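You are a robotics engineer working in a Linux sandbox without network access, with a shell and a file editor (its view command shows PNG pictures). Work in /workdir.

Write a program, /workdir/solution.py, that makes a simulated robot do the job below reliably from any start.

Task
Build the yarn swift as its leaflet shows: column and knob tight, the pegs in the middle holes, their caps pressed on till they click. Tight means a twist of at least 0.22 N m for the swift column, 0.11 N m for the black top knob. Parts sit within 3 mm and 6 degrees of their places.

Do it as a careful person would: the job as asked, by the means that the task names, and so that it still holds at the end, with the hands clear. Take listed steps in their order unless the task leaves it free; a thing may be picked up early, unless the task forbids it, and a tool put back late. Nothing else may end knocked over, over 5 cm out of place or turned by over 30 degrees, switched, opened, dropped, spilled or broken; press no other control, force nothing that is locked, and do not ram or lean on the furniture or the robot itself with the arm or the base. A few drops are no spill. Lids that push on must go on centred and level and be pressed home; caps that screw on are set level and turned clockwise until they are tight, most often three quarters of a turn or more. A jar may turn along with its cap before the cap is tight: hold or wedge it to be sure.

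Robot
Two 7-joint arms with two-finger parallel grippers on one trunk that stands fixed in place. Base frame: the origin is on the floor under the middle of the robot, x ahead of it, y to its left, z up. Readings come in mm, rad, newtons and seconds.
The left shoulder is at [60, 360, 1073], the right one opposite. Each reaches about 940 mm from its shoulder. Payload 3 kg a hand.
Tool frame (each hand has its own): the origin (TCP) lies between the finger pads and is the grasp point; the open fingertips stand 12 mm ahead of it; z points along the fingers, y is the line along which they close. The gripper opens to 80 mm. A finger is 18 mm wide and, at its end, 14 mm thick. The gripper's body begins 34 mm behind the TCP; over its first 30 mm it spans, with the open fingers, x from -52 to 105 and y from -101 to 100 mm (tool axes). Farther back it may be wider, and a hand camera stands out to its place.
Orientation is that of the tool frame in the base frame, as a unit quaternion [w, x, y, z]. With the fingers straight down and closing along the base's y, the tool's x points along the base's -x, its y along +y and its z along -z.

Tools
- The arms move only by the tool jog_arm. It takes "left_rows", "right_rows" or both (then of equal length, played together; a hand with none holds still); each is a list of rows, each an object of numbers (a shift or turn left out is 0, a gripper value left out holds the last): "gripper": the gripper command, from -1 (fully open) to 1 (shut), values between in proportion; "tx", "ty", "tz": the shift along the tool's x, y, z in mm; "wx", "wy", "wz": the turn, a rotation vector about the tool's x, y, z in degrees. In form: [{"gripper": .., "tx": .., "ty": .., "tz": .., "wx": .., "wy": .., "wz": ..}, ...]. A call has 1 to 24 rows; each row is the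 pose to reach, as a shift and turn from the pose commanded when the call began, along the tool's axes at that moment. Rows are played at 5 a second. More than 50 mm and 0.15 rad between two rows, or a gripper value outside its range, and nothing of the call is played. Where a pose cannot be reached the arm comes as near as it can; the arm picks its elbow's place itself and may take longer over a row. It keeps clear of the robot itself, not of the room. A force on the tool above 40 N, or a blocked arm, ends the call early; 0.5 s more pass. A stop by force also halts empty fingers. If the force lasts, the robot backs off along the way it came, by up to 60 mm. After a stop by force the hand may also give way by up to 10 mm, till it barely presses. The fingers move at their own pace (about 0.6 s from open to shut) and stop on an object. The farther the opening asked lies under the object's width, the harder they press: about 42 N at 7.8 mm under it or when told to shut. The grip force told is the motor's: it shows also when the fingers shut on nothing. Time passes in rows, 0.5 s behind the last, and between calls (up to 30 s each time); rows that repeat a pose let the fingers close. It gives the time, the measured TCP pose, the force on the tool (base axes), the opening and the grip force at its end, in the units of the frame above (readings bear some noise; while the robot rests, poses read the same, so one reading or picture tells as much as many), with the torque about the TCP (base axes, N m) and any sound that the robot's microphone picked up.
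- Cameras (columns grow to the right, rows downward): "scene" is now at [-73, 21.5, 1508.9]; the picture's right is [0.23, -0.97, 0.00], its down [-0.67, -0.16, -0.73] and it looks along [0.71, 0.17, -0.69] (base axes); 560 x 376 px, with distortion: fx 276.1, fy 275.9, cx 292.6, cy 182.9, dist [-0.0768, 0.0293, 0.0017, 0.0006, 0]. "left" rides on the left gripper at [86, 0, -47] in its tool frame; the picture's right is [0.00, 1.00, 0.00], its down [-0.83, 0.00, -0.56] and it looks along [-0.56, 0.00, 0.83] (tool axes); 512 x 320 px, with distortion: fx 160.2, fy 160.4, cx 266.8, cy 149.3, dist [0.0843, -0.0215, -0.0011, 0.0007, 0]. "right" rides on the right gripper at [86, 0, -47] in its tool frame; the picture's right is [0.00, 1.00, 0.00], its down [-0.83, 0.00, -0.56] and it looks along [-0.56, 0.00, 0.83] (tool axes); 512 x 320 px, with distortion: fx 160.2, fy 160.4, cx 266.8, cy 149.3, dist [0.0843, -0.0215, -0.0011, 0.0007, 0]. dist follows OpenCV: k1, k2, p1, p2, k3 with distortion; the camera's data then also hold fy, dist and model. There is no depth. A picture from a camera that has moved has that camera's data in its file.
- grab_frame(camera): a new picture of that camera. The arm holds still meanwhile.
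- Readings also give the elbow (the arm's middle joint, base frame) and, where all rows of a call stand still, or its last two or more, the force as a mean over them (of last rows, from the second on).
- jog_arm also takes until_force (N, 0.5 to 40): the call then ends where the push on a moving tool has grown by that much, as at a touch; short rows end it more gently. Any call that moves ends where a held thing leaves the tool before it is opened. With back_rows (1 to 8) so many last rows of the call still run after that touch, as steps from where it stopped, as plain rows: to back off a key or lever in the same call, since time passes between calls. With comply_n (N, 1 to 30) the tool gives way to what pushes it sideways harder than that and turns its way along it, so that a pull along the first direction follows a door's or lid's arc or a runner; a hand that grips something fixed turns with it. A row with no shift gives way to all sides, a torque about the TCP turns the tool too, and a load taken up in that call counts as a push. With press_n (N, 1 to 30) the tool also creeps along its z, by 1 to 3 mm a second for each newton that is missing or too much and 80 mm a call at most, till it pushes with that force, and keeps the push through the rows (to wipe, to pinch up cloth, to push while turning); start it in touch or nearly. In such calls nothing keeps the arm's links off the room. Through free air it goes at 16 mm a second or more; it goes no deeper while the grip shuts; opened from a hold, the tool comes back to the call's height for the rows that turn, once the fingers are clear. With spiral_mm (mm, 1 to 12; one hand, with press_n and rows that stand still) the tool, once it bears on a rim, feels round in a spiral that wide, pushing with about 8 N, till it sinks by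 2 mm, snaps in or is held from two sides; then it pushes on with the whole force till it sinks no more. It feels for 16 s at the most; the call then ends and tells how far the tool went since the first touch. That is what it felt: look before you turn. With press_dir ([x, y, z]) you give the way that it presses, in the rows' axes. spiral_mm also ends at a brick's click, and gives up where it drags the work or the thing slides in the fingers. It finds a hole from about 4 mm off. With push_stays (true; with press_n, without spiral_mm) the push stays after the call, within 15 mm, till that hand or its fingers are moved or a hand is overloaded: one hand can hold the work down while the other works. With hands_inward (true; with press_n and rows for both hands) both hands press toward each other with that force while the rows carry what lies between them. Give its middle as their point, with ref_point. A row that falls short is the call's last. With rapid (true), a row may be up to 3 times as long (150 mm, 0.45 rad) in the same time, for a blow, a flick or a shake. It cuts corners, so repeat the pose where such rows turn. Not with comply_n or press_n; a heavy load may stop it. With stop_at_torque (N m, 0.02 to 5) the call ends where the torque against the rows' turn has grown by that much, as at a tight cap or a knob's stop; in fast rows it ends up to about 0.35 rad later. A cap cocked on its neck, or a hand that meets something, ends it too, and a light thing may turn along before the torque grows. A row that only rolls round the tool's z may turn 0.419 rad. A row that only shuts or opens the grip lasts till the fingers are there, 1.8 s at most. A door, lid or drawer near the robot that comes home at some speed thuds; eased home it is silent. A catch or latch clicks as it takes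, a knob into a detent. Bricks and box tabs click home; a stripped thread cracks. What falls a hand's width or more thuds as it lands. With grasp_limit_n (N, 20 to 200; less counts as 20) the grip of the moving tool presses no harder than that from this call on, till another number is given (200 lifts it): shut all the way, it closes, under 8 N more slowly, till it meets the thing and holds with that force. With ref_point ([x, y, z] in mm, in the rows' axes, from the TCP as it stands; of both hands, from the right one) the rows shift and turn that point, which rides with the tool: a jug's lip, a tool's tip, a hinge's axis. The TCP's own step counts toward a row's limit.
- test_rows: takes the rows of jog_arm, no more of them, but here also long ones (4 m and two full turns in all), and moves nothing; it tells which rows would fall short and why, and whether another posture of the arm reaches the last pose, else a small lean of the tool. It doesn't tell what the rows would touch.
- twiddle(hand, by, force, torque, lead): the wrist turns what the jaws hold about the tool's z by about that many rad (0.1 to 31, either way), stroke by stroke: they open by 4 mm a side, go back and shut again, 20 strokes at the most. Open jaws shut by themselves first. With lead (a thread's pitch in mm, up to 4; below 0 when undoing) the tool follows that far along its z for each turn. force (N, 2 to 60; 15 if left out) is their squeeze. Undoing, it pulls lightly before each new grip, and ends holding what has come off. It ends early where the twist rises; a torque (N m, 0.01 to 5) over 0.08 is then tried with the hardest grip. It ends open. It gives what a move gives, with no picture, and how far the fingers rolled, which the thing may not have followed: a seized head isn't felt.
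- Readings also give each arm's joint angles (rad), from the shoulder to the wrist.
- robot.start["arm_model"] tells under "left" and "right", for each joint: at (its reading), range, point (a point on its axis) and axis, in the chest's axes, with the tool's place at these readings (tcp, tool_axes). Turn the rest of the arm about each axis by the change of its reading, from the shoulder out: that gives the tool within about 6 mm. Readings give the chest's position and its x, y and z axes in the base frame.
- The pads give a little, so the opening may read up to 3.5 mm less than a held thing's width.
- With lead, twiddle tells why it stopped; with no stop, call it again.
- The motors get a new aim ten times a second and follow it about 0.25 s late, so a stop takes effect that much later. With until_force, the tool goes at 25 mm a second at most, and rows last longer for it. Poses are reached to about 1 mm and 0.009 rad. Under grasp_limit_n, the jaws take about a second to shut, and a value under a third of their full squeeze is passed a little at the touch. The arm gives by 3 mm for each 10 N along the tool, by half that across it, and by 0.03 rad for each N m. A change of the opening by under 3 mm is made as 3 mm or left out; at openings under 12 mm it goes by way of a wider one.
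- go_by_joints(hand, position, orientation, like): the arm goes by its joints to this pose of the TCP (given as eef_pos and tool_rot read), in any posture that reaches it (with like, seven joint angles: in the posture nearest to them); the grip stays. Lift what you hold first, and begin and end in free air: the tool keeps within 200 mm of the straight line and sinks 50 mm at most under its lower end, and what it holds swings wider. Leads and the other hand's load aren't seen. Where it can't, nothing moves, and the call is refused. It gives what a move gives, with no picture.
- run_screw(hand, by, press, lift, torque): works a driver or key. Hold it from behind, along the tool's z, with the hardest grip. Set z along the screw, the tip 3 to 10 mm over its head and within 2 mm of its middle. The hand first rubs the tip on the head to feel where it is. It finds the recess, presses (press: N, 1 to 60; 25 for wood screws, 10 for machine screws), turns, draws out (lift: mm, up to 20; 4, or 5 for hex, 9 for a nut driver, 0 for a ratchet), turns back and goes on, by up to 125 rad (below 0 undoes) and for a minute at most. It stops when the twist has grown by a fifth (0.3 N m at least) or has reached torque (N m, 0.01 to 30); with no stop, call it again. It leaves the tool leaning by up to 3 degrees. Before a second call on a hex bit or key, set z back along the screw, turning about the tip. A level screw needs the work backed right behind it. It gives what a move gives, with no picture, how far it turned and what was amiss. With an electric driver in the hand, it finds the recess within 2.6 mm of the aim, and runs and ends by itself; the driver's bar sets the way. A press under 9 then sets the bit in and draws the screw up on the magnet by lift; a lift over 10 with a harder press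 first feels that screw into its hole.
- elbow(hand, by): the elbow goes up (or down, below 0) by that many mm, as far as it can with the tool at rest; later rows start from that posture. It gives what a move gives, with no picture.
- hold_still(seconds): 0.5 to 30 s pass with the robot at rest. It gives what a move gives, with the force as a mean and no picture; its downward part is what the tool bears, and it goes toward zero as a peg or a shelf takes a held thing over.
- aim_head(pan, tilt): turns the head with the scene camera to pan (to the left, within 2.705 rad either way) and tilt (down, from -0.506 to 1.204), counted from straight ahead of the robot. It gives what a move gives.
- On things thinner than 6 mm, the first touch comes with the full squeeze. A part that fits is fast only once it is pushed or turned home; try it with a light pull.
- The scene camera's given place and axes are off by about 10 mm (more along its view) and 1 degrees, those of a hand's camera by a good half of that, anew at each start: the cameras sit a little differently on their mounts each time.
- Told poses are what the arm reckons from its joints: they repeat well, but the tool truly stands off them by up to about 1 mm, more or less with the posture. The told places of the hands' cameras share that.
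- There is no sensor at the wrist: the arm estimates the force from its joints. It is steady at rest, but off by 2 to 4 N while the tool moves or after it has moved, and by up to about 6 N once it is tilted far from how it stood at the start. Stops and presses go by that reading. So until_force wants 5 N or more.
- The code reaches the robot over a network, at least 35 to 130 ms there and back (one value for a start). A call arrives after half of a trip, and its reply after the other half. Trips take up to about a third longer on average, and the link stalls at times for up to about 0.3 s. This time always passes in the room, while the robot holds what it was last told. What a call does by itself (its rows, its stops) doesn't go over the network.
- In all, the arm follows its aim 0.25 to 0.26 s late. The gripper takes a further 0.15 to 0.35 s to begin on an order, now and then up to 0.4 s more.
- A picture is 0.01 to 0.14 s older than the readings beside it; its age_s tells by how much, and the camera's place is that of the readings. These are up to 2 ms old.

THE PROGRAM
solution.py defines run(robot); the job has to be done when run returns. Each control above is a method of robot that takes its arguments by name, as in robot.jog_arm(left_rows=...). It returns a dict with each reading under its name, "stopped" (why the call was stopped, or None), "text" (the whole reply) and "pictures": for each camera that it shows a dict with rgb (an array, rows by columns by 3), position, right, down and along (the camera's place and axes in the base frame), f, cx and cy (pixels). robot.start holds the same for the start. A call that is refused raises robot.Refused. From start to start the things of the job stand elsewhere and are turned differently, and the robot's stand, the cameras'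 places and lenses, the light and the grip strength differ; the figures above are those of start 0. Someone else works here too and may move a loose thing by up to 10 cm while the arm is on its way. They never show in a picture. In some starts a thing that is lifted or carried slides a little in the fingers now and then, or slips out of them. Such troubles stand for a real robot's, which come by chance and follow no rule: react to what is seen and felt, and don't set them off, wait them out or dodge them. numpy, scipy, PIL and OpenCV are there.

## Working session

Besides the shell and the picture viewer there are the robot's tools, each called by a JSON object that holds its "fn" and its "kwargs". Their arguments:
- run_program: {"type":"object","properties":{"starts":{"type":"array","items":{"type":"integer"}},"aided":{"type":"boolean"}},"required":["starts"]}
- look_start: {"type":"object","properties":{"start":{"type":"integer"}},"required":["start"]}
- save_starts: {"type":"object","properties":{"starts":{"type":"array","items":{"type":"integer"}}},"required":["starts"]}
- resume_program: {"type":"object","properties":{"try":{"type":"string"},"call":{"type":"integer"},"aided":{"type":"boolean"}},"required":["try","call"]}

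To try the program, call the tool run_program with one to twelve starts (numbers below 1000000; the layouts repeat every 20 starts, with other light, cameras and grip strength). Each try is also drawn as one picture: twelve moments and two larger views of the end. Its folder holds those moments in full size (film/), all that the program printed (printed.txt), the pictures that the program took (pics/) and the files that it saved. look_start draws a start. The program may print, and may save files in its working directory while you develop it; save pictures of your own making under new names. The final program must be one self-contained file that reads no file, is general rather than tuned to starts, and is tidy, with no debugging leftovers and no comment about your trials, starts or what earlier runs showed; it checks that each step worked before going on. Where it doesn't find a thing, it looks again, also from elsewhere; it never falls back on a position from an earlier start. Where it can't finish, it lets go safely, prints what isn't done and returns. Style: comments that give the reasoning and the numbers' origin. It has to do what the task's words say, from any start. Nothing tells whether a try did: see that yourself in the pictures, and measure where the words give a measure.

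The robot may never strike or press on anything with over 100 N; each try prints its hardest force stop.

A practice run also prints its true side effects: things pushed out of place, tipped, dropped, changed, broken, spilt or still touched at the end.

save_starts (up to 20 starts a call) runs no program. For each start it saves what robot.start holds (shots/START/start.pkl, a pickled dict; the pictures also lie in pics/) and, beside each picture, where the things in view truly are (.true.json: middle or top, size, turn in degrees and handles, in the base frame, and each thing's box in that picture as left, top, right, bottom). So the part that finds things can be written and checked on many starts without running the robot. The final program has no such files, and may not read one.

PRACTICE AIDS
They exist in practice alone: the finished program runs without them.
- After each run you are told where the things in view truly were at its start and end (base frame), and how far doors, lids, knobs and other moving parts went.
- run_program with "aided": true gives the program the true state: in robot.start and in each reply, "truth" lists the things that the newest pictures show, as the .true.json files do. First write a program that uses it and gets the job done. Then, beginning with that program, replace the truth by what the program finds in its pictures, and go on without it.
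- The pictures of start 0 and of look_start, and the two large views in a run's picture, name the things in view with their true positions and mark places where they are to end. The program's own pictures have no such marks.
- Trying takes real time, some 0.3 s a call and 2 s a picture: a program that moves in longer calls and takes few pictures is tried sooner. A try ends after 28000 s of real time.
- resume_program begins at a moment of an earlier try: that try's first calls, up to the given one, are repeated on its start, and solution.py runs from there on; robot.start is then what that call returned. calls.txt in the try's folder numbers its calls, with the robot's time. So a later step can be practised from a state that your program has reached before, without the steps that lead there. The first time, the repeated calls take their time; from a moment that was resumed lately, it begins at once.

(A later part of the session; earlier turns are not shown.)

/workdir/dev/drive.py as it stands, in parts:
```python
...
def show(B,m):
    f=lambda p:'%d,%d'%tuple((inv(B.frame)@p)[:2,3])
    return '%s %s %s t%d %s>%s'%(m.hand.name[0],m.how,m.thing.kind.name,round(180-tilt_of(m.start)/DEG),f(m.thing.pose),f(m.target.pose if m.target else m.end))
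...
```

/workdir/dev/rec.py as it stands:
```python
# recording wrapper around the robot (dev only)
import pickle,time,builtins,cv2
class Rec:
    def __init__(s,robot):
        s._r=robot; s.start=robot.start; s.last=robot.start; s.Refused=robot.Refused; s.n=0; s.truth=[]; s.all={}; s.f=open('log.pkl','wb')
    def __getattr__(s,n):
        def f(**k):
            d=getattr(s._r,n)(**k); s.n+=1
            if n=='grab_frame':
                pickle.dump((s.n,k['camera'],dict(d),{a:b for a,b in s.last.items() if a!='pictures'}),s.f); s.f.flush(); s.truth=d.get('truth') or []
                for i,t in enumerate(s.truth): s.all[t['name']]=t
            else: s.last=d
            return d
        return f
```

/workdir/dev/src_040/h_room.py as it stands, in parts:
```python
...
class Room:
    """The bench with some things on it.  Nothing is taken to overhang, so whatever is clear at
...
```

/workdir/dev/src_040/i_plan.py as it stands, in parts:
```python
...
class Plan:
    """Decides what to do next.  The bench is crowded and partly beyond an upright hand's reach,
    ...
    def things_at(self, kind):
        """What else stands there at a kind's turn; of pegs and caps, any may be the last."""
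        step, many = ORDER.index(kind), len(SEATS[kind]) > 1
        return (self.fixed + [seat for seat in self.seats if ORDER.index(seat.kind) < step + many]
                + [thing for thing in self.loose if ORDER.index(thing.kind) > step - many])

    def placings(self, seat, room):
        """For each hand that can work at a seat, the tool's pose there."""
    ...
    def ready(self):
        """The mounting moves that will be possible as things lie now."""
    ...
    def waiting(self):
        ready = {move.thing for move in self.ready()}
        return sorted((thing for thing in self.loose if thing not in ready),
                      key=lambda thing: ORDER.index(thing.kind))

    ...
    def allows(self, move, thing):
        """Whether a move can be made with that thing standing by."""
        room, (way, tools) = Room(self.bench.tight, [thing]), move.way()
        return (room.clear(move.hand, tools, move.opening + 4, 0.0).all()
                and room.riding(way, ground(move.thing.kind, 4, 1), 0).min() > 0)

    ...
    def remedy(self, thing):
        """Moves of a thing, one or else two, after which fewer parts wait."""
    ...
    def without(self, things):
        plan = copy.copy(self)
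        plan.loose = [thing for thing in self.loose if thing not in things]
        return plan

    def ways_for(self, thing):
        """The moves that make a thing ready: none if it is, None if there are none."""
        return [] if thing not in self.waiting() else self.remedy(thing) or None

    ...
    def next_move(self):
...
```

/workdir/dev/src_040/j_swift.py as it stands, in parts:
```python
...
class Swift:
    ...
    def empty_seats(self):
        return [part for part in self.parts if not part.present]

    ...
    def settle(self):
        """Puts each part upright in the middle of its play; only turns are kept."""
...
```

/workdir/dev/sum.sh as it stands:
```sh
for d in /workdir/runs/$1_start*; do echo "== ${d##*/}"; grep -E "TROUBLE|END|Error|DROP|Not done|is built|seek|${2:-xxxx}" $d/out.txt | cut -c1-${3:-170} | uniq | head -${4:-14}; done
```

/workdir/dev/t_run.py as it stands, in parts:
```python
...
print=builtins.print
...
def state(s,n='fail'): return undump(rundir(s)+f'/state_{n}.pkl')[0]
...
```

```bash
cd /workdir; cat src/m_build.py src/n_run.py
```

```text
# ---------------------------------------------------------------------------- the leaflet's steps

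STROKE = 270 * DEG     # what is left of the last joint's range with room to spare at both ends
RIM_HEIGHT = 52.0      # here the palm is 6 short of pressing on the spindle: 80 + 6 - 34


class Fitter(Handler):
    """Mounts the parts, and presses and screws them home."""

    def __init__(self, robot):
        super().__init__(robot)
        self.unfinished = []    # parts that are on the swift but not yet home

    def reach_for(self, poses, opening, *left_out, cost=0.0):
        """A hand that can take one of these poses, and the best one for it."""
        room = self.room(*left_out)
        for hand in self.busy_first():
            goal = room.best(hand, poses, opening, cost)
            if goal is not None:
                return hand, goal
        raise Trouble(f"no hand can get at the {left_out[0].kind.name}")

    def come_over(self, hand, goal, opening):
        """Brings the open hand to 24 mm over a pose at the swift."""
        goal = raised(goal, 24)
        if apart(hand.aim, goal) < 4:
            hand.move(raised(hand.aim, goal[2, 3] - hand.aim[2, 3]), step=10)
            if abs(hand.opening - opening) > 2:
                hand.grip(opening)
            hand.roll_to(goal)
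        else:
            self.go(hand, goal, self.room(), opening)

    def sweep(self, hand, part, height):
        """The longest clockwise turn that the hand can make over a part: its first pose and its
        angle."""
        poses = flat(*part.place[:2], 0, part.place[2]) @ TURNS @ tool_pose((0, 0, height), 0)
        poses = poses[np.argsort(-hand.side * hand.posture(poses).roll)]
        good = self.room(part).clear(hand, poses, WIDE)
        runs = [list(run) for ok, run in itertools.groupby(range(len(poses)), good.take) if ok]
        run = max(runs, key=len, default=[])
        if len(run) < 5:
            raise Trouble(f"there is no room to turn the {part.kind.name}")
        return poses[run[0]], min((len(run) - 1) * YAWS[1], STROKE)

    def wind_back(self, hand, part, height):
        """Brings the open fingers round a threaded part for a new stroke; returns its angle."""
        start, angle = self.sweep(hand, part, height)
        self.come_over(hand, start, WIDE)
        self.refit_swift([self.look(hand)])
        hand.move(shifted(start, (part.place - start[:3, 3]) * (1, 1, 0)), step=8)
        return angle

    def clutch(self, hand, part, width, limit):
        hand.grip(limit=limit)
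        if not -4 < hand.opening - width < 2:
            raise Trouble(f"the fingers closed to {hand.opening:.0f} mm on the {part.kind.name}")

    def run_down(self, hand, part, angle):
        """One stroke that screws the held part on, but leaves the last quarter turn."""
        pitch = THREADS[part.kind][0]
        advance = min(pitch * angle / math.tau, self.swift.rise[part.kind] - pitch / 4)
        self.swift.rise[part.kind] -= advance
        self.swift.settle()
        # A push of about 8 N makes the thread take, and keeps the feet from turning along.
        hand.glide(raised(hand.aim, -2.5), 2.5)
        hand.roll(math.tau * advance / pitch, advance)
        hand.grip(WIDE)

    def tighten_column(self, hand, column):
        """One stroke; returns whether the column is tight.  The bare feet would turn along too
        soon, so the palm presses on the spindle while the fingers hold the column's rim.  They
        slip on it at 0.23 to 0.37 N m, by the grip's strength, which spares the thread.  With
        its bias taken off, the arm's reading is good to 0.07 N m and tells that from free play."""
        angle, step, count = self.wind_back(hand, column, RIM_HEIGHT), 2 * DEG, 24
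        if not hand.press(29, 10):
            raise Trouble("the palm doesn't meet the column's spindle")
        self.clutch(hand, column, 34, 35)
        hand.roll(angle - count * step, step=0.2)
        twist = hand.mean_twist(step, count)
        hand.grip(WIDE)
        hand.move(raised(hand.aim, 20), step=5)
        hand.roll(-count * step)
        twist -= hand.mean_twist(step, count)
        print(f"The column takes a twist of {twist:.2f} N m.")
        return twist > 0.15

    def tighten_knob(self, hand, knob):
        """One stroke; returns whether the knob is tight.  It is turned by small steps till the
        feet follow, which takes about 0.27 N m through both threads."""
        def followed(views):
            self.refit_swift(views)
            return yaw_of(inv(self.swift.foot.pose) @ before) > 2.5 * DEG

        angle, step = self.wind_back(hand, knob, KNOB.grip_height), 8 * DEG
        before = self.swift.foot.pose
        self.clutch(hand, knob, KNOB.grip_width, 30)
        for _ in range(int(angle / step)):
            hand.roll(step, THREADS[KNOB][0] * step / math.tau)
            if followed([self.look(hand)]):
                break
        hand.grip(WIDE)
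        return followed(self.withdraw(hand, knob))

    def screw_home(self, part):
        kind = part.kind
        hand, _ = self.reach_for(part.pose @ grips(kind), WIDE, part)
        while self.swift.rise[kind] > 0.3 * THREADS[kind][0]:
            angle = self.wind_back(hand, part, kind.grip_height)
            self.clutch(hand, part, kind.grip_width, 20)
            self.run_down(hand, part, angle)
        self.swift.rise[kind] = 0.0
        self.swift.settle()
        tighten = self.tighten_column if kind is COLUMN else self.tighten_knob
        if not any(tighten(hand, part) for _ in range(6)):
            raise Trouble(f"the {kind.name} doesn't get tight")

    def presses_flush(self, bar):
        """The wide open fingers, one on each half of a bar, push it level and down, and shift it
        to and fro if it catches.  Returns whether it got flush."""
        poses = bar.pose @ TURNS[6::12] @ tool_pose((0, 0, bar.kind.size[2] + 13), 0)
        hand, flush = self.reach_for(poses, 80, bar)
        self.come_over(hand, flush, 80)
        for _ in range(4):
            hand.glide(raised(flush, -4.5), 3, until_force=TOUCH)
            if hand.pose[2, 3] < flush[2, 3] + 0.5:
                return True
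            caught = raised(flush, hand.pose[2, 3] - 4 - flush[2, 3])
            hand.play([caught @ pose((0, y, 0)) for y in (0, 2, 2, -2, -2, 0, 0)])
        return False

    def lower_anew(self, bar):
        """A bar that has rolled onto one edge of the notch only wedges under a push.  The fingers
        shut on what stands out of it, which levels it, lift it free and let it down again."""
        poses = bar.pose @ TURNS[::12] @ tool_pose((0, 0, bar.kind.size[2] + 13), 0)
        opening = bar.kind.grip_width + 16
        hand, low = self.reach_for(poses, opening, bar)
        self.come_over(hand, low, opening)
        hand.glide(low, 5, until_force=TOUCH)
        hand.grip()
        if hand.holds(bar.kind):
            hand.move(raised(low, 7), step=3)
            self.feel_in(hand, raised(low, 5), [2.5, 5], CIRCLES)
        hand.grip(opening)

    def lap_home(self, bar):
        """A lapping bar is let go half way down, and may catch there."""
        for _ in range(3):
            if self.presses_flush(bar):
                return
            self.lower_anew(bar)
        raise Trouble(f"the {bar.kind.name} doesn't go flush")

    def click_on(self, hand, cap):
        """Pushes the held cap down till it snaps, at 14 to 18 N.  The arms rock down by 9 mm
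        under that and must be level again when the fingers open, or the peg is thrown up."""
        hand.press(26, 12)
        self.swift.settle()
        rest = holding(hand, cap.pose, hand.aim)
        hand.glide(raised(rest, min(hand.pose[2, 3] + 9 - rest[2, 3], 0)), 2)

    def press_cap(self, cap):
        """Presses a cap that hasn't clicked with the shut fingers' tips."""
        self.swift.settle()
        poses = cap.pose @ TURNS @ tool_pose((0, 0, CAP.size[2] + 12 + 10), 0)
        hand, over = self.reach_for(poses, 0, cap)
        self.come_over(hand, over, 0)
        hand.move(over, step=8)
        pressed = hand.press(27, 10 + 14)
        hand.glide(raised(over, 2), 1.5)
        if not pressed:
            raise Trouble("the fingers found nothing to press at a cap")

    def swing_back(self, hand):
        """Turns the arms back into place by the peg or cap that the hand holds."""
        askew, centre = self.swift.askew(), self.swift.foot.place
        angles = np.linspace(0, -askew, 2 + int(abs(askew) / (2 * DEG)))
        way = [pose(swung(hand.aim, centre, angle)[:3, 3], hand.aim[:3, :3]) for angle in angles]
        room = self.room(*self.swift.built())
        if abs(askew) > 2 * DEG and room.clear(hand, np.array(way), hand.opening + 16).all():
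            hand.move(*way[1:])
            arm = self.swift.part(PALE_ARM)
            put(self.swift.poses_if(arm, swung(arm.pose, centre, -askew)))

    def set_straight(self, peg):
        """Shuts the fingers round where a peg should stand, which rights it if it is wedged, and
        turns the arms back by it."""
        lean, riders = unit(peg.pose[:3, 2] * (1, 1, 0)), self.swift.with_riders(peg)
        top = [part for part in riders if part.present][-1]
        self.swift.settle()
        poses = top.pose @ grips(top.kind)
        hand, goal = self.reach_for(poses, 76, *riders, cost=8 * np.abs(poses[:, :3, 0] @ lean))
        self.go(hand, raised(goal, 45), self.room(), 76)
        if not hand.glide(goal, 5, until_force=TOUCH):
            raise Trouble("the fingers met something at a peg")
        self.clutch(hand, top, top.kind.grip_width, 20)
        self.swing_back(hand)
        hand.grip(top.kind.grip_width + 16)

    def lift(self, move):
        """Carries the whole swift over the loose parts to another place."""
        hand, handle, foot = move.hand, move.thing, self.swift.foot
        self.come_over(hand, move.start, WIDE)
        self.refit_swift([self.look(hand)])
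        start = shifted(move.start, (handle.place - move.start[:3, 3]) * (1, 1, 0))
        hand.move(start, step=5, until_force=TOUCH)
        hand.grip()
        if not 3 < hand.opening < handle.kind.grip_width + 2:    # the spindle's thread is 6 wide
            raise Trouble(f"the fingers closed to {hand.opening:.0f} mm on the {handle.kind.name}")
        try:
            hand.move(raised(start, LIFT), raised(move.end, LIFT), step=12)
        finally:
            hand.glide(raised(hand.aim, start[2, 3] - hand.aim[2, 3]), 4, until_force=TOUCH)
            hand.grip(WIDE)
            put(self.swift.poses_if(foot, shifted(foot.pose, (hand.aim - start)[:3, 3])))
        self.refit_swift(self.withdraw(hand, handle))

    def mount(self, move):
        hand, seat, kind = move.hand, move.target, move.thing.kind
        near, angle = self.sweep(hand, seat, kind.grip_height) if kind in THREADS else (move.end, 0)
        self.take(move)
        if kind is STUDDED_FOOT:
            return self.refit_swift(self.set_down(move), seat)
        clicks = hand.clicks
        self.insert(hand, seat, near)
        if kind is CAP and hand.clicks == clicks:
            self.click_on(hand, seat)
        self.put_down(hand, seat)
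        if kind in (CROSS_FOOT, DARK_ARM, *THREADS) or kind is CAP and hand.clicks == clicks:
            self.unfinished.append(seat)
        if kind in THREADS:
            self.swift.rise[kind] = math.prod(THREADS[kind])
            return self.run_down(hand, seat, angle)
        if kind in (PEG, CAP):
            self.swing_back(hand)
        hand.grip(move.opening)
        if seat not in self.unfinished:
            self.refit_swift(self.withdraw(hand, seat), seat)

    def finish(self, part):
        """Whatever it takes to get a part home that is on its seat."""
        work = {CROSS_FOOT: self.lap_home, DARK_ARM: self.lap_home, COLUMN: self.screw_home,
                KNOB: self.screw_home, PEG: self.set_straight, CAP: self.press_cap}.get(part.kind)
        if work and part.present:
            work(part)
            self.refit_swift(self.withdraw(self.busy, part), part)
        self.unfinished.remove(part)


# ---------------------------------------------------------------------------- the whole job

MOST_STEPS, MOST_TROUBLES = 120, 14    # a job that goes smoothly takes about 30 steps


class Builder(Fitter):
    """Decides on each next step, and takes stock anew after any trouble."""

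    def __init__(self, robot):
        super().__init__(robot)
        self.move = None         # the one under way
        self.unsure = False      # whether things may no longer be where they are thought to be
        self.stuck = False       # whether the last plan found no move
        self.straightened = []   # pegs, once for each time
        self.done = False

    def prepare(self):
        self.survey()
        rack = [thing for thing in self.things if thing.kind is RACK]
        loose = [thing for thing in self.things if thing.kind is not RACK]
        self.swift = Swift(choose_site(self.bench, self.hands, rack, loose))

    def next_move(self):
        self.swift.settle()
        loose, seats = self.loose(), self.swift.empty_seats()
        if all(thing.kind is not seats[0].kind for thing in loose):
            raise Trouble(f"the {seats[0].kind.name} is nowhere to be seen")
        fixed = [thing for thing in self.things if thing not in loose]
        plan = Plan(self.bench, self.hands, fixed, loose, seats)
        # Often a fresh look is enough, so the swift is only moved if that didn't help.
        move = plan.next_move() or (plan.lift() if self.stuck else None)
        self.stuck = move is None
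        if self.stuck:
            for hand in self.hands:
                hand.mishaps.clear()
            raise Trouble(f"no hand can get the {seats[0].kind.name} to its seat")
        return move

    def make(self, move):
        self.move = move
        try:
            {"mount": self.mount, "carry": self.carry, "shift": self.carry, "drag": self.drag,
             "lift": self.lift}[move.how](move)
        except Changed:
            pass
        except Trouble:
            move.hand.mishaps += [move.start, move.end]
            raise

    def straighten(self, pegs):
        """Puts one of these pegs down for setting straight, unless that was done thrice."""
        peg = min(pegs, key=self.straightened.count, default=None)
        if peg is not None and self.straightened.count(peg) < 3:
            self.straightened.append(peg)
            self.unfinished.append(peg)

    def inspect(self):
        """The last look, from all round."""
        swift = self.swift
        self.refit_swift(self.look_near(swift.foot.place), *swift.outermost())
        pegs = [part for part in swift.parts if part.kind is PEG]
        self.straighten(swift.leaning or pegs * (abs(swift.askew()) > 3.5 * DEG))
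        self.done = not self.unfinished

    def free_hand(self):
        """Puts back what the hand still holds, and lifts it clear of whatever has happened."""
        hand, move = self.busy, self.move
        if hand is None:
            return
        if hand.error(hand.aim) > 15:
            hand.aim = hand.pose.copy()
        if hand.keeps_load():
            hand.retreat(40)
            self.set_down(replace(move, target=move.thing, end=move.start, release=np.eye(4)), True)
        else:
            self.forgotten += [move.thing] if hand.load else []
            hand.load = None
            hand.grip(min(hand.opening + 10, 80))
        hand.retreat(max(TABLE_Z + 200 - hand.aim[2, 3], 0))

    def check_swift(self, views):
        swift, foot = self.swift, self.swift.foot
        swift.fit(views, self.scene())
        if Evidence(views, foot, self.scene()).denies() and len(swift.built()) > 1:
            starts = [swift.poses_if(foot, guess.pose @ turn) for turn in TURNS[:7:6]
                      for guess in guesses(views, self.bench, STUDDED_FOOT, 3)]
            best_fit(views, [swift.parts], self.scene(), LYING_FLAT, [FROM_AFAR], [{}, *starts])
            swift.fit(views, self.scene())
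        for part in swift.outermost():
            if Evidence(views, part, self.scene()).denies():
                self.forget(part)

    def seek(self, views, kind):
        """Searches for a part that may lie anyhow, and looks closely at the likeliest place."""
        empty = self.swift.empty_seats()
        seats = [seat for seat in empty if seat.kind is kind is empty[0].kind is not STUDDED_FOOT]
        hints = [raised(seat.pose, height) for seat in seats for height in (0, *ENTRIES[kind])]
        hints += [thing.pose for thing in self.forgotten if thing.kind is kind]
        guess, _ = find_fallen(views, self.bench, kind, self.scene(), hints)
        if guess is None:
            return
        self.things.append(guess)    # the hand has to keep clear of it meanwhile
        try:
            views += self.look_near(guess.middle)
        finally:
            self.things.remove(guess)
        thing, evidence = find_fallen(views, self.bench, kind, self.scene(), hints + [guess.pose])
        if evidence.score < 0.25 or evidence.seen < 12:
            return
        for seat in seats:
            off = inv(seat.pose) @ thing.pose
            height = max(ENTRIES[kind][1], 0) + (7.5 if kind is PEG else 2.5)
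            if math.hypot(*off[:2, 3]) < 4 and -3 < off[2, 3] < height and tilt_of(off) < 0.35:
                if kind is PALE_ARM:
                    put(self.swift.poses_if(seat, seat.pose @ flat(0, 0, yaw_of(off), 0)))
                seat.present = True
                self.things.append(seat)
                self.unfinished += [seat] * (seat not in self.unfinished)
                return
        if not thing.racked:
            tidy_pose(thing)
            nudge(nearest_views(views, thing), thing, self.scene())
        self.things.append(thing)

    def take_stock(self):
        """Looks the bench over, and searches for whatever isn't where it was."""
        views = [view for hand in self.busy_first() for view in self.overview(hand)]
        if self.swift.built():
            self.check_swift(views)
        for thing in self.loose():
            evidence = self.fit_loose(nearest_views(views, thing), thing, [FROM_NEAR])
            if evidence.seen > 8 and evidence.score < 0.2:
                self.forget(thing)
        for more in self.more_views():
            views += more
            for kind in self.missing(KIT):
                self.seek(views, kind)
            if not self.missing(KIT):
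                break
        self.forgotten = []

    def step(self):
        if self.unsure or self.forgotten:
            self.free_hand()
            if self.swift:
                self.take_stock()
            self.unsure = False
        elif self.swift is None:
            self.prepare()
        elif self.unfinished:
            self.finish(self.unfinished[0])
        elif self.swift.empty_seats():
            self.make(self.next_move())
            self.straighten(self.swift.leaning)
        else:
            self.inspect()

    def build(self):
        troubles = 0
        for _ in range(MOST_STEPS):
            try:
                self.step()
            except (Trouble, self.robot.Refused) as trouble:
                print(f"Trouble: {trouble}.")
                troubles, self.unsure = troubles + 1, True
            if self.done or troubles > MOST_TROUBLES:
                return

    def leave(self):
        """Takes the hands away, empty."""
        try:
            if not self.done:
                self.free_hand()
            self.park(self.busy and self.unseen_room())
        except (Trouble, self.robot.Refused) as trouble:
            print(f"The hand could not be taken all the way back: {trouble}.")

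    def report(self):
        if self.swift is None:
            return "Not done: the swift wasn't begun."
        swift = self.swift
        faults = [f"the {part.kind.name} isn't on" for part in swift.empty_seats()]
        faults += [f"the {part.kind.name} isn't home" for part in self.unfinished]
        faults += ["a peg leans"] * len(swift.leaning)
        if self.done and not faults:
            return "The yarn swift is built."
        return "Not done: " + ("; ".join(faults) or "the last check") + "."


def run(robot):
    builder = Builder(robot)
    try:
        builder.build()
    finally:
        builder.leave()
        print(builder.report())
```

```bash
cd /workdir; cat dev/drive.py; cat dev/t_run.py; cat dev/stub_drops.py; ls runs | tail -20; df -h . | tail -1
```

```text
# dev driver: runs the real Builder with logging, state dumps and truth comparisons
import resource,sys,os,time,pickle,traceback,io
sys.path.insert(0,'/workdir/dev')
from vt import *
import sol
from rec import Rec
from xlib import print
KINDS={k.name:k for k in [*KN.values(),RACK,LEAFLET,BENCH,UNSEEN]}
class P(pickle.Pickler):
    def persistent_id(s,o):
        if isinstance(o,Kind): return o.name
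        if isinstance(o,Rec): return 'robot'
def dump(o,f): 
    with open(f,'wb') as h: P(h).dump(o)
def undump(f,r=None):
    class U(pickle.Unpickler):
        def persistent_load(s,i): return r if i=='robot' else KINDS[i]
    return U(open(f,'rb')).load()
def f1(v): return '['+' '.join('%.1f'%x for x in v)+']'
def truth_of(r,kind,place):
    T=[t for t in r.truth or [] if KN.get(t['name'].split()[0]) is kind]
    if not T: return None
    t=min(T,key=lambda t:math.dist(t['centre'][:2],place[:2]))
    return t
def cmp(r,th):
    t=truth_of(r,th.kind,th.place)
    if t is None: return th.kind.name[:5]+' -'
    c=apply(th.pose,(0,0,th.kind.size[2]/2))
    s='%s d%s'%(th.kind.name[:5],f1([c[0]-t['centre'][0],c[1]-t['centre'][1],th.place[2]-t['foot_top_z'][0]]))
    if th.kind.is_bar: s+=' y%.1f'%(wrap(yaw_of(th.pose)-t['yaw']*DEG,math.pi)/DEG)
    if t['tilt'] or tilt_of(th.pose)>DEG: s+=' t%.0f/%s'%(tilt_of(th.pose)/DEG,t['tilt'])
    return s
def show(B,m):
    f=lambda p:'%d,%d'%tuple((inv(B.frame)@p)[:2,3])
    return '%s %s %s t%d %s>%s'%(m.hand.name[0],m.how,m.thing.kind.name,round(180-tilt_of(m.start)/DEG),f(m.thing.pose),f(m.target.pose if m.target else m.end))
def wrapm(cls,name,before=None,after=None):
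    f=getattr(cls,name)
    def g(s,*a,**k):
        if before: before(s,*a,**k)
        out=f(s,*a,**k)
        if after: after(s,out,*a,**k)
        return out
    setattr(cls,name,g)
VERB=set()
def tilted(r): return [(t['name'],t['centre'],t['tilt']) for t in r.all.values() if t['tilt']>3]
def instrument(r):
    sol.print=print
    for n in ('mount','carry','drag','lift'): wrapm(Builder,n,before=lambda s,m:print('#%d t=%.0f'%(r.n,r.last['time_s']),show(s.bench,m)))
    wrapm(Builder,'finish',before=lambda s,p:print('#%d t=%.0f finish'%(r.n,r.last['time_s']),p.kind.name))
    def sup(s,v,t):
        e=Evidence(v,t,s.scene()); return '%.2f*%.2f/%d'%(e.edges,e.colour,e.seen)
    wrapm(Builder,'refit',after=lambda s,o,v,t,*a:'fit' in VERB and print('   refit',cmp(r,t),sup(s,v,t)))
    wrapm(Builder,'refit_swift',after=lambda s,o,v,*k:'fit' in VERB and print('   swift',' '.join(cmp(r,t)+' '+sup(s,v,t) for t in (k or s.swift.built()[:1]+s.swift.built()[1:][-2:])),'LEANING' if s.swift.leaning else ''))
    def lal(s,v,h,**k):
        t=v.load[0]; 'fit' in VERB and print('   load',cmp(r,t),'in hand',f1(h.load.pose[:3,3]),sup(s,[v],t))
    wrapm(Builder,'look_at_load',after=lal)
    def lu(s,c,h,seat,near):
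        b=s.swift.bearer[seat]; v=Thing(h.load.kind,h.pose@h.load.pose)
        a,t=truth_of(r,v.kind,v.place),truth_of(r,(b if b.kind in(PEG,PALE_ARM,DARK_ARM,STUDDED_FOOT) and seat.kind is not DARK_ARM else s.swift.part(COLUMN)).kind,b.place)
        if a and t:
            goal=np.array(t['centre'][:2])
            if seat.kind is PEG:
                d=heading(t['yaw']*DEG)[:2]; goal=goal+115*d*np.sign(d@(seat.place[:2]-goal))
            e=np.r_[np.array(a['centre'][:2])+(c[:2,3]-h.pose[:2,3])-goal,0]
            print('   aim error (tool xy)',f1((e@c[:3,:3])[:2]),'tilts',a['tilt'],t['tilt'],'seat tilt %.1f'%(tilt_of(seat.pose)/DEG))
    wrapm(Builder,'line_up',after=lu)
    wrapm(Hand,'glide',after=lambda s,o,g,st,**k:'feel' in VERB and (s.load or s.opening<18 or s.lag()>1) and print('     glide z %.1f lag %.1f F%s op %.1f'%(s.pose[2,3]-745,s.lag(),f1(s.force),s.opening),(s.stopped or '')[:30]))
    wrapm(Builder,'feel_in',before=lambda s,*a:setattr(s,'_n',r.n),after=lambda s,o,h,c,d,se:print('   feel_in',o,'searches',r.n-s._n-1-len(d)))
    wrapm(Hand,'mean_twist',after=lambda s,o,*a:print('     mean twist %.3f gf %.0f'%(o,r.last[s.name+'_grip_force'])))
    wrapm(Builder,'tighten_knob',before=lambda s,*a:setattr(s,'_n',r.n),after=lambda s,o,h,k:print('   knob',o,'steps',(r.n-s._n-10)//2,cmp(r,k),cmp(r,s.swift.foot),'feet %.1f askew %.1f'%(yaw_of(inv(s.swift.site)@s.swift.foot.pose)/DEG,s.swift.askew()/DEG)))
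    wrapm(Hand,'press',after=lambda s,o,*a:print('     pressed',o,f1(s.force),'z %.1f'%(s.pose[2,3]-745),s.stopped or ''))
    def snd(s,o,*a,**k):
        L=[l for l in r.last['text'].split('\n') if 'heard' in l or 'left the' in l or 'slid' in l or 'slip' in l]
        if L or (s.stopped and 'as much as' not in s.stopped): print('     !#%d'%r.n,(s.stopped or '')[:90],[l[:40] for l in L],'z %.0f op %.1f'%(s.pose[2,3]-745,s.opening))
    wrapm(Hand,'send',after=snd)
    wrapm(Builder,'prepare',after=lambda B,o:print('prepared cpu %.0f'%time.process_time(),len(B.things),'things; site',f1([*(inv(B.bench.frame)@B.swift.site)[:2,3],yaw_of(inv(B.bench.frame)@B.swift.site)/DEG])))
    def sk(B,o,v,kind):
        t=B.things[-1]; print('   #%d seek'%r.n,kind.name,'->',len(B.things)>B._c and (cmp(r,t),f1(apply(inv(B.bench.frame),t.middle)),'fallen' if t.fallen else '',t in B.swift.parts,sup(B,nearest_views(v,t),t)))
    wrapm(Builder,'seek',before=lambda B,*a:setattr(B,'_c',len(B.things)),after=sk)
    wrapm(Builder,'take_stock',after=lambda B,o:print('   #%d stock; missing'%r.n,[k.name for k in B.missing(KIT)],'| tilted:',tilted(r)))
    wrapm(Builder,'inspect',after=lambda B,o:print('   inspected askew %.1f'%(B.swift.askew()/DEG),[cmp(r,p) for p in B.swift.parts if p.kind is PEG]))
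    step=Builder.step
    def st(B):
        dump((B,r.n),'state_%d.pkl'%r.n)
        try: step(B)
        except Exception as e:
            print('#%d TROUBLE'%r.n,repr(e)[:150],'@',[f.name for f in traceback.extract_tb(e.__traceback__) if f.name not in('g','st')][1:]); dump((B,r.n),'trouble_%d.pkl'%r.n)
            if not isinstance(e,Trouble): print(traceback.format_exc()[-900:])
            raise
    Builder.step=st
def dropper(r,drops,by_seat=False):
    """opens the fingers in the middle of a loaded move; drops = list of (kind name, nth take of that kind, fraction)"""
    takes={}
    def count(B,o,m):
        k=m.thing.kind; takes[k.name]=takes.get(k.name,0)+1
        if by_seat: takes[k.name]=(m.how=='mount')*(1+sum(p.kind is k for p in B.swift.built()))
    wrapm(Builder,'take',after=count)
    send=Hand.send
    def s2(h,rows,**o):
        for d in drops:
            far=math.hypot(rows[-1].get('tx',0),rows[-1].get('ty',0))
            if h.load and h.load.kind.name==d[0] and takes.get(d[0])==d[1] and far>55 and len(rows)>3:
                drops.remove(d); k=int(d[2]*(len(rows)-3)); rows=[dict(x) for x in rows[:k+4]]; rows[k]['gripper']=1-(h.load.kind.grip_width+8)/40
                send(h,rows,**o); print('   DROP',d,'z %.0f'%(h.pose[2,3]-745)); h.stopped='dropped for the test'; return
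        send(h,rows,**o)
    Hand.send=s2
def drive(robot,verb=(),drops=None,troubles=6,until=None):
    r=Rec(robot); VERB.update(verb); instrument(r); sol.MOST_TROUBLES=troubles
    if drops: dropper(r,drops,True)
    if until:
        step=Builder.step
        def st(B):
            step(B); B.done=B.done or until(B)
        Builder.step=st
    try: sol.run(r)
    except Exception: print('#%d'%r.n,traceback.format_exc()[-600:])
    print('END #%d t=%.0f cpu %.0f mem %d'%(r.n,r.last['time_s'],time.process_time(),resource.getrusage(0).ru_maxrss//1024))
def resume(robot,state,verb=()):
    r=Rec(robot); VERB.update(verb); instrument(r); B,r.n=undump(state,r)
    for h in B.hands:
        aim=h.aim; h.read(robot.start)
        if h.error(aim)>15: h.aim=h.pose.copy()
    return r,B
def tru(r,h,*names):
    h.look()
    for t in r.truth:
        if any(n in t['name'] for n in names): print('    T',t['name'],t['centre'],t['yaw'],t['tilt'],t['foot_top_z'])
from drive import *
import glob,builtins
print=builtins.print
def rundir(s): return sorted(glob.glob(f'/workdir/runs/*{s}*'))[-1]
def state(s,n='fail'): return undump(rundir(s)+f'/state_{n}.pkl')[0]
def entries(s):
    f=open(rundir(s)+'/log.pkl','rb')
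    while True:
        try: yield pickle.load(f)
        except EOFError: return
def views(s,B,ns):
    out=[]
    for tag,c,d,last in entries(s):
        if tag in ns:
            h=H(c).read(last); h.mount=B.hands[HANDS.index(c)].mount; v=View(d['pictures'][c],h).balance(B.bench); v.truth=d.get('truth'); v.n=tag; out.append(v)
    return out
def piclist(s): return [(t,c) for t,c,_,_ in entries(s)]
import sys,os,numpy as np
sys.path.insert(0,'/workdir/dev')
from drive import drive
def run(robot):
    rng=np.random.default_rng(int(os.getcwd().split('start')[-1]))
    drive(robot, verb=('fit','feel'), drops=[('peg',4,rng.uniform(0,1)),('green cap',4,rng.uniform(0,1))], troubles=8)
039_start187
039_start188
039_start189
039_start190
039_start191
040_start192
040_start193
040_start194
040_start195
040_start196
040_start197
040_start198
040_start199
040_start200
040_start201
040_start202
040_start203
041_start200
042_start200
043_start200
/dev/vda        252G   17G   65G  21% /
```

```bash
cd /workdir; bash dev/sum.sh 040_start192 '' 170 400 2>/dev/null | tail -5; ls runs/040_start192 | head -80 | tr '\n' ' '; grep -n "carry\|Trouble" runs/040_start192/out.txt | tail -30 | cut -c1-170
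```

```text
== 040_start192_start*
calls.txt film film.png log.pkl out.txt pics printed.txt solution.py state_0.pkl state_1014.pkl state_1030.pkl state_1046.pkl state_106.pkl state_1062.pkl state_1078.pkl state_1095.pkl state_1112.pkl state_1128.pkl state_1144.pkl state_1160.pkl state_1176.pkl state_1192.pkl state_1208.pkl state_122.pkl state_1224.pkl state_1240.pkl state_1256.pkl state_1272.pkl state_1288.pkl state_1304.pkl state_1320.pkl state_1336.pkl state_1352.pkl state_1368.pkl state_138.pkl state_1384.pkl state_1400.pkl state_1416.pkl state_1432.pkl state_1449.pkl state_1466.pkl state_1482.pkl state_1498.pkl state_1514.pkl state_1530.pkl state_1546.pkl state_156.pkl state_1562.pkl state_1578.pkl state_1594.pkl state_1610.pkl state_1626.pkl state_1642.pkl state_1658.pkl state_1675.pkl state_169.pkl state_1692.pkl state_1708.pkl state_1724.pkl state_1741.pkl state_1757.pkl state_1773.pkl state_1789.pkl state_1805.pkl state_1821.pkl state_1837.pkl state_1853.pkl state_1871.pkl state_1888.pkl state_1905.pkl state_1922.pkl state_193.pkl state_1938.pkl state_1954.pkl state_1970.pkl state_1986.pkl state_200.pkl state_2002.pkl state_2018.pkl state_2034.pkl 688:#1658 t=2336 r carry green cap t0 110,49>110,50
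695:#1675 t=2360 r carry green cap t0 50,48>50,50
702:#1692 t=2383 r carry green cap t0 109,50>110,50
709:#1708 t=2402 r carry green cap t0 50,49>50,50
716:#1724 t=2422 r carry green cap t0 110,49>110,50
723:#1741 t=2445 r carry green cap t0 49,49>50,50
730:#1757 t=2467 r carry green cap t0 111,50>110,50
737:#1773 t=2486 r carry green cap t0 50,48>50,50
744:#1789 t=2506 r carry green cap t0 110,49>110,50
751:#1805 t=2526 r carry green cap t0 50,48>50,50
758:#1821 t=2545 r carry green cap t0 110,49>110,50
765:#1837 t=2565 r carry green cap t0 50,48>50,50
772:#1853 t=2584 r carry green cap t0 110,48>110,50
779:#1871 t=2608 r carry green cap t0 50,48>50,50
786:#1888 t=2632 r carry green cap t0 110,51>110,50
793:#1905 t=2656 r carry green cap t0 50,48>50,50
800:#1922 t=2679 r carry green cap t0 109,50>110,50
807:#1938 t=2699 r carry green cap t0 50,48>50,50
814:#1954 t=2718 r carry green cap t0 109,49>110,50
821:#1970 t=2738 r carry green cap t0 49,48>50,50
828:#1986 t=2758 r carry green cap t0 109,49>110,50
835:#2002 t=2778 r carry green cap t0 50,49>50,50
842:#2018 t=2798 r carry green cap t0 110,49>110,50
849:#2034 t=2818 r carry green cap t0 49,48>50,50
856:#2050 t=2838 r carry green cap t0 110,49>110,50
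863:#2066 t=2857 r carry green cap t0 50,48>50,50
870:#2082 t=2876 r carry green cap t0 109,49>110,50
877:#2098 t=2896 r carry green cap t0 50,47>50,50
884:#2114 t=2915 r carry green cap t0 110,49>110,50
891:#2130 t=2935 r carry green cap t0 50,48>50,50
```

```bash
cd /workdir; grep -n "^#" runs/040_start192/out.txt | sed -n '25,50p' | cut -c1-190; cat > dev/t_mr.py <<'EOF'
from t_run import *
B=state('040_start192',1014)
B.swift.settle()
loose,seats=B.loose(),B.swift.empty_seats()
fixed=[t for t in B.things if t not in loose]
plan=Plan(B.bench,B.hands,fixed,loose,seats)
f=lambda t:'%s %d,%d'%(t.kind.name,*(inv(B.bench.frame)@t.pose)[:2,3])
print([f(t) for t in loose]); print('waiting',[f(t) for t in plan.waiting()])
for th in plan.waiting():
    print(f(th),'remedy',[show(B.bench,m) for m in plan.remedy(th)])
    others=[t for t in loose if t is not th and not t.racked]
    mv=plan.without(others).ways_for(th); print(' alone',mv and [show(B.bench,m) for m in mv])
    for o in others:
        w=plan.without([t for t in others if t is not o]).ways_for(th)
        print('  with',f(o),w and [show(B.bench,m) for m in w], mv and all(plan.allows(m,o) for m in mv))
print(show(B.bench,plan.next_move()))
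EOF
cd dev; OMP_NUM_THREADS=1 python t_mr.py
```

```text
256:#608 t=922 r mount peg t0 193,117>266,301
262:#619 TROUBLE Trouble('the right hand was stopped: dropped for the test') @ ['make', 'mount', 'insert', 'line_up', 'go', 'move']
266:#648 t=992 r shift peg t31 163,183>78,525
271:#663 TROUBLE Trouble('the right hand was stopped: stopped in row 21: the held thing left the tool; ') @ ['make', 'carry', 'set_down', 'go', 'move']
276:#691 TROUBLE Trouble('no hand can get the peg to its seat') @ ['next_move']
279:#709 t=1119 l lift black knob t0 167,361>170,369
282:#720 t=1151 r carry green cap t0 98,60>110,50
289:#737 t=1176 r carry green cap t0 37,47>50,50
296:#753 t=1195 r carry green cap t0 109,49>110,50
303:#769 t=1214 r carry green cap t0 50,47>50,50
310:#785 t=1234 r carry green cap t0 109,48>110,50
317:#801 t=1253 r carry green cap t0 50,48>50,50
324:#817 t=1272 r carry green cap t0 110,49>110,50
331:#833 t=1291 r carry green cap t0 50,49>50,50
338:#849 t=1310 r carry green cap t0 110,48>110,50
345:#865 t=1329 r carry green cap t0 50,48>50,50
352:#881 t=1348 r carry green cap t0 110,48>110,50
359:#899 t=1373 r carry green cap t0 50,48>50,50
366:#916 t=1396 r carry green cap t0 110,50>110,50
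373:#932 t=1419 r carry green cap t0 51,47>50,50
380:#948 t=1441 r carry green cap t0 109,50>110,50
387:#964 t=1460 r carry green cap t0 50,48>50,50
394:#980 t=1480 r carry green cap t0 110,49>110,50
401:#997 t=1504 r carry green cap t0 49,48>50,50
408:#1014 t=1530 r carry green cap t0 110,50>110,50
415:#1030 t=1550 r carry green cap t0 49,47>50,50
['green cap 309,50', 'green cap 31,291', 'peg 242,643', 'green cap 110,50', 'green cap 49,47']
waiting ['peg 242,643', 'green cap 49,47']
peg 242,643 remedy []
 alone None
  with green cap 309,50 None None
  with green cap 31,291 None None
  with green cap 110,50 None None
  with green cap 49,47 None None
green cap 49,47 remedy []
 alone []
  with green cap 309,50 [] []
  with green cap 31,291 [] []
  with peg 242,643 [] []
  with green cap 110,50 [] []
r carry green cap t0 110,50>110,50
```

```bash
cd /workdir/dev; cat >> t_mr.py <<'EOF'
room=Room(B.bench,plan.things_at(CAP))
for s in seats:
    print(f(s),[h.name for h in plan.placings(s,room)])
print([show(B.bench,m) for m in plan.ready()])
pg=[t for t in loose if t.kind is PEG][0]; print(np.round(inv(B.bench.frame)@pg.pose,2))
EOF
OMP_NUM_THREADS=1 python t_mr.py | tail -12; sed -n 262,281p ../runs/040_start192/out.txt | cut -c1-220
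```

```text
  with green cap 110,50 [] []
r carry green cap t0 110,50>110,50
peg 269,310 []
green cap 71,427 ['left', 'right']
green cap 110,270 ['left', 'right']
green cap 269,310 []
green cap 230,467 ['left']
['r mount green cap t0 309,50>71,427', 'l mount green cap t0 31,291>230,467', 'r mount green cap t0 110,50>110,270']
[[  0.    -0.07   1.   242.98]
 [  0.     1.     0.07 643.05]
 [ -1.     0.     0.     6.15]
 [  0.     0.     0.     1.  ]]
#619 TROUBLE Trouble('the right hand was stopped: dropped for the test') @ ['make', 'mount', 'insert', 'line_up', 'go', 'move']
Trouble: the right hand was stopped: dropped for the test.
   #648 seek peg -> ('peg d[-0.6 -0.9 7.0] t90/90', '[169.4 223.3 7.0]', 'fallen', False, '0.76*0.79/481')
   #648 stock; missing [] | tilted: [('skein peg', [685.0, -101.0, 752.0], 90)]
#648 t=992 r shift peg t31 163,183>78,525
   refit peg d[-0.5 -1.2 7.0] t90/90 0.79*0.80/95
   refit peg d[-0.5 -1.4 6.8] t90/90 0.73*0.76/267
   load peg d[-0.1 -1.5 6.9] t90/90 in hand [-19.2 0.1 -0.2] 0.65*0.59/181
     !#663 stopped in row 21: the held thing left the tool; the commanded pose is now th ['heard: thud', 'stopped in row 21: the held'] z 226 op 0.0
#663 TROUBLE Trouble('the right hand was stopped: stopped in row 21: the held thing left the tool; ') @ ['make', 'carry', 'set_down', 'go', 'move']
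Trouble: the right hand was stopped: stopped in row 21: the held thing left the tool; .
     glide z 226.5 lag 0.0 F[-1.5 -1.4 -1.2] op 10.0 
   #691 seek peg -> ('peg d[-1.2 0.3 10.0] t90/90', '[281.5 644.7 7.0]', 'fallen', False, '0.74*0.86/446')
   #691 stock; missing [] | tilted: [('skein peg', [798.0, 319.0, 752.0], 90)]
#691 TROUBLE Trouble('no hand can get the peg to its seat') @ ['next_move']
Trouble: no hand can get the peg to its seat.
   #709 stock; missing [] | tilted: [('skein peg', [798.0, 319.0, 752.0], 90)]
#709 t=1119 l lift black knob t0 167,361>170,369
   swift studd d[0.2 0.7 -0.2] y0.4 0.63*0.78/34 peg d[-0.0 0.5 -0.6] 0.00*0.00/0 peg d[-0.8 0.7 0.2] t1/0 0.81*0.83/47 
   swift studd d[0.4 0.7 -0.1] y0.3 0.61*0.76/32 peg d[0.6 1.2 -0.7] 0.34*0.34/2 peg d[-1.0 0.5 0.4] 0.81*0.80/64 
```

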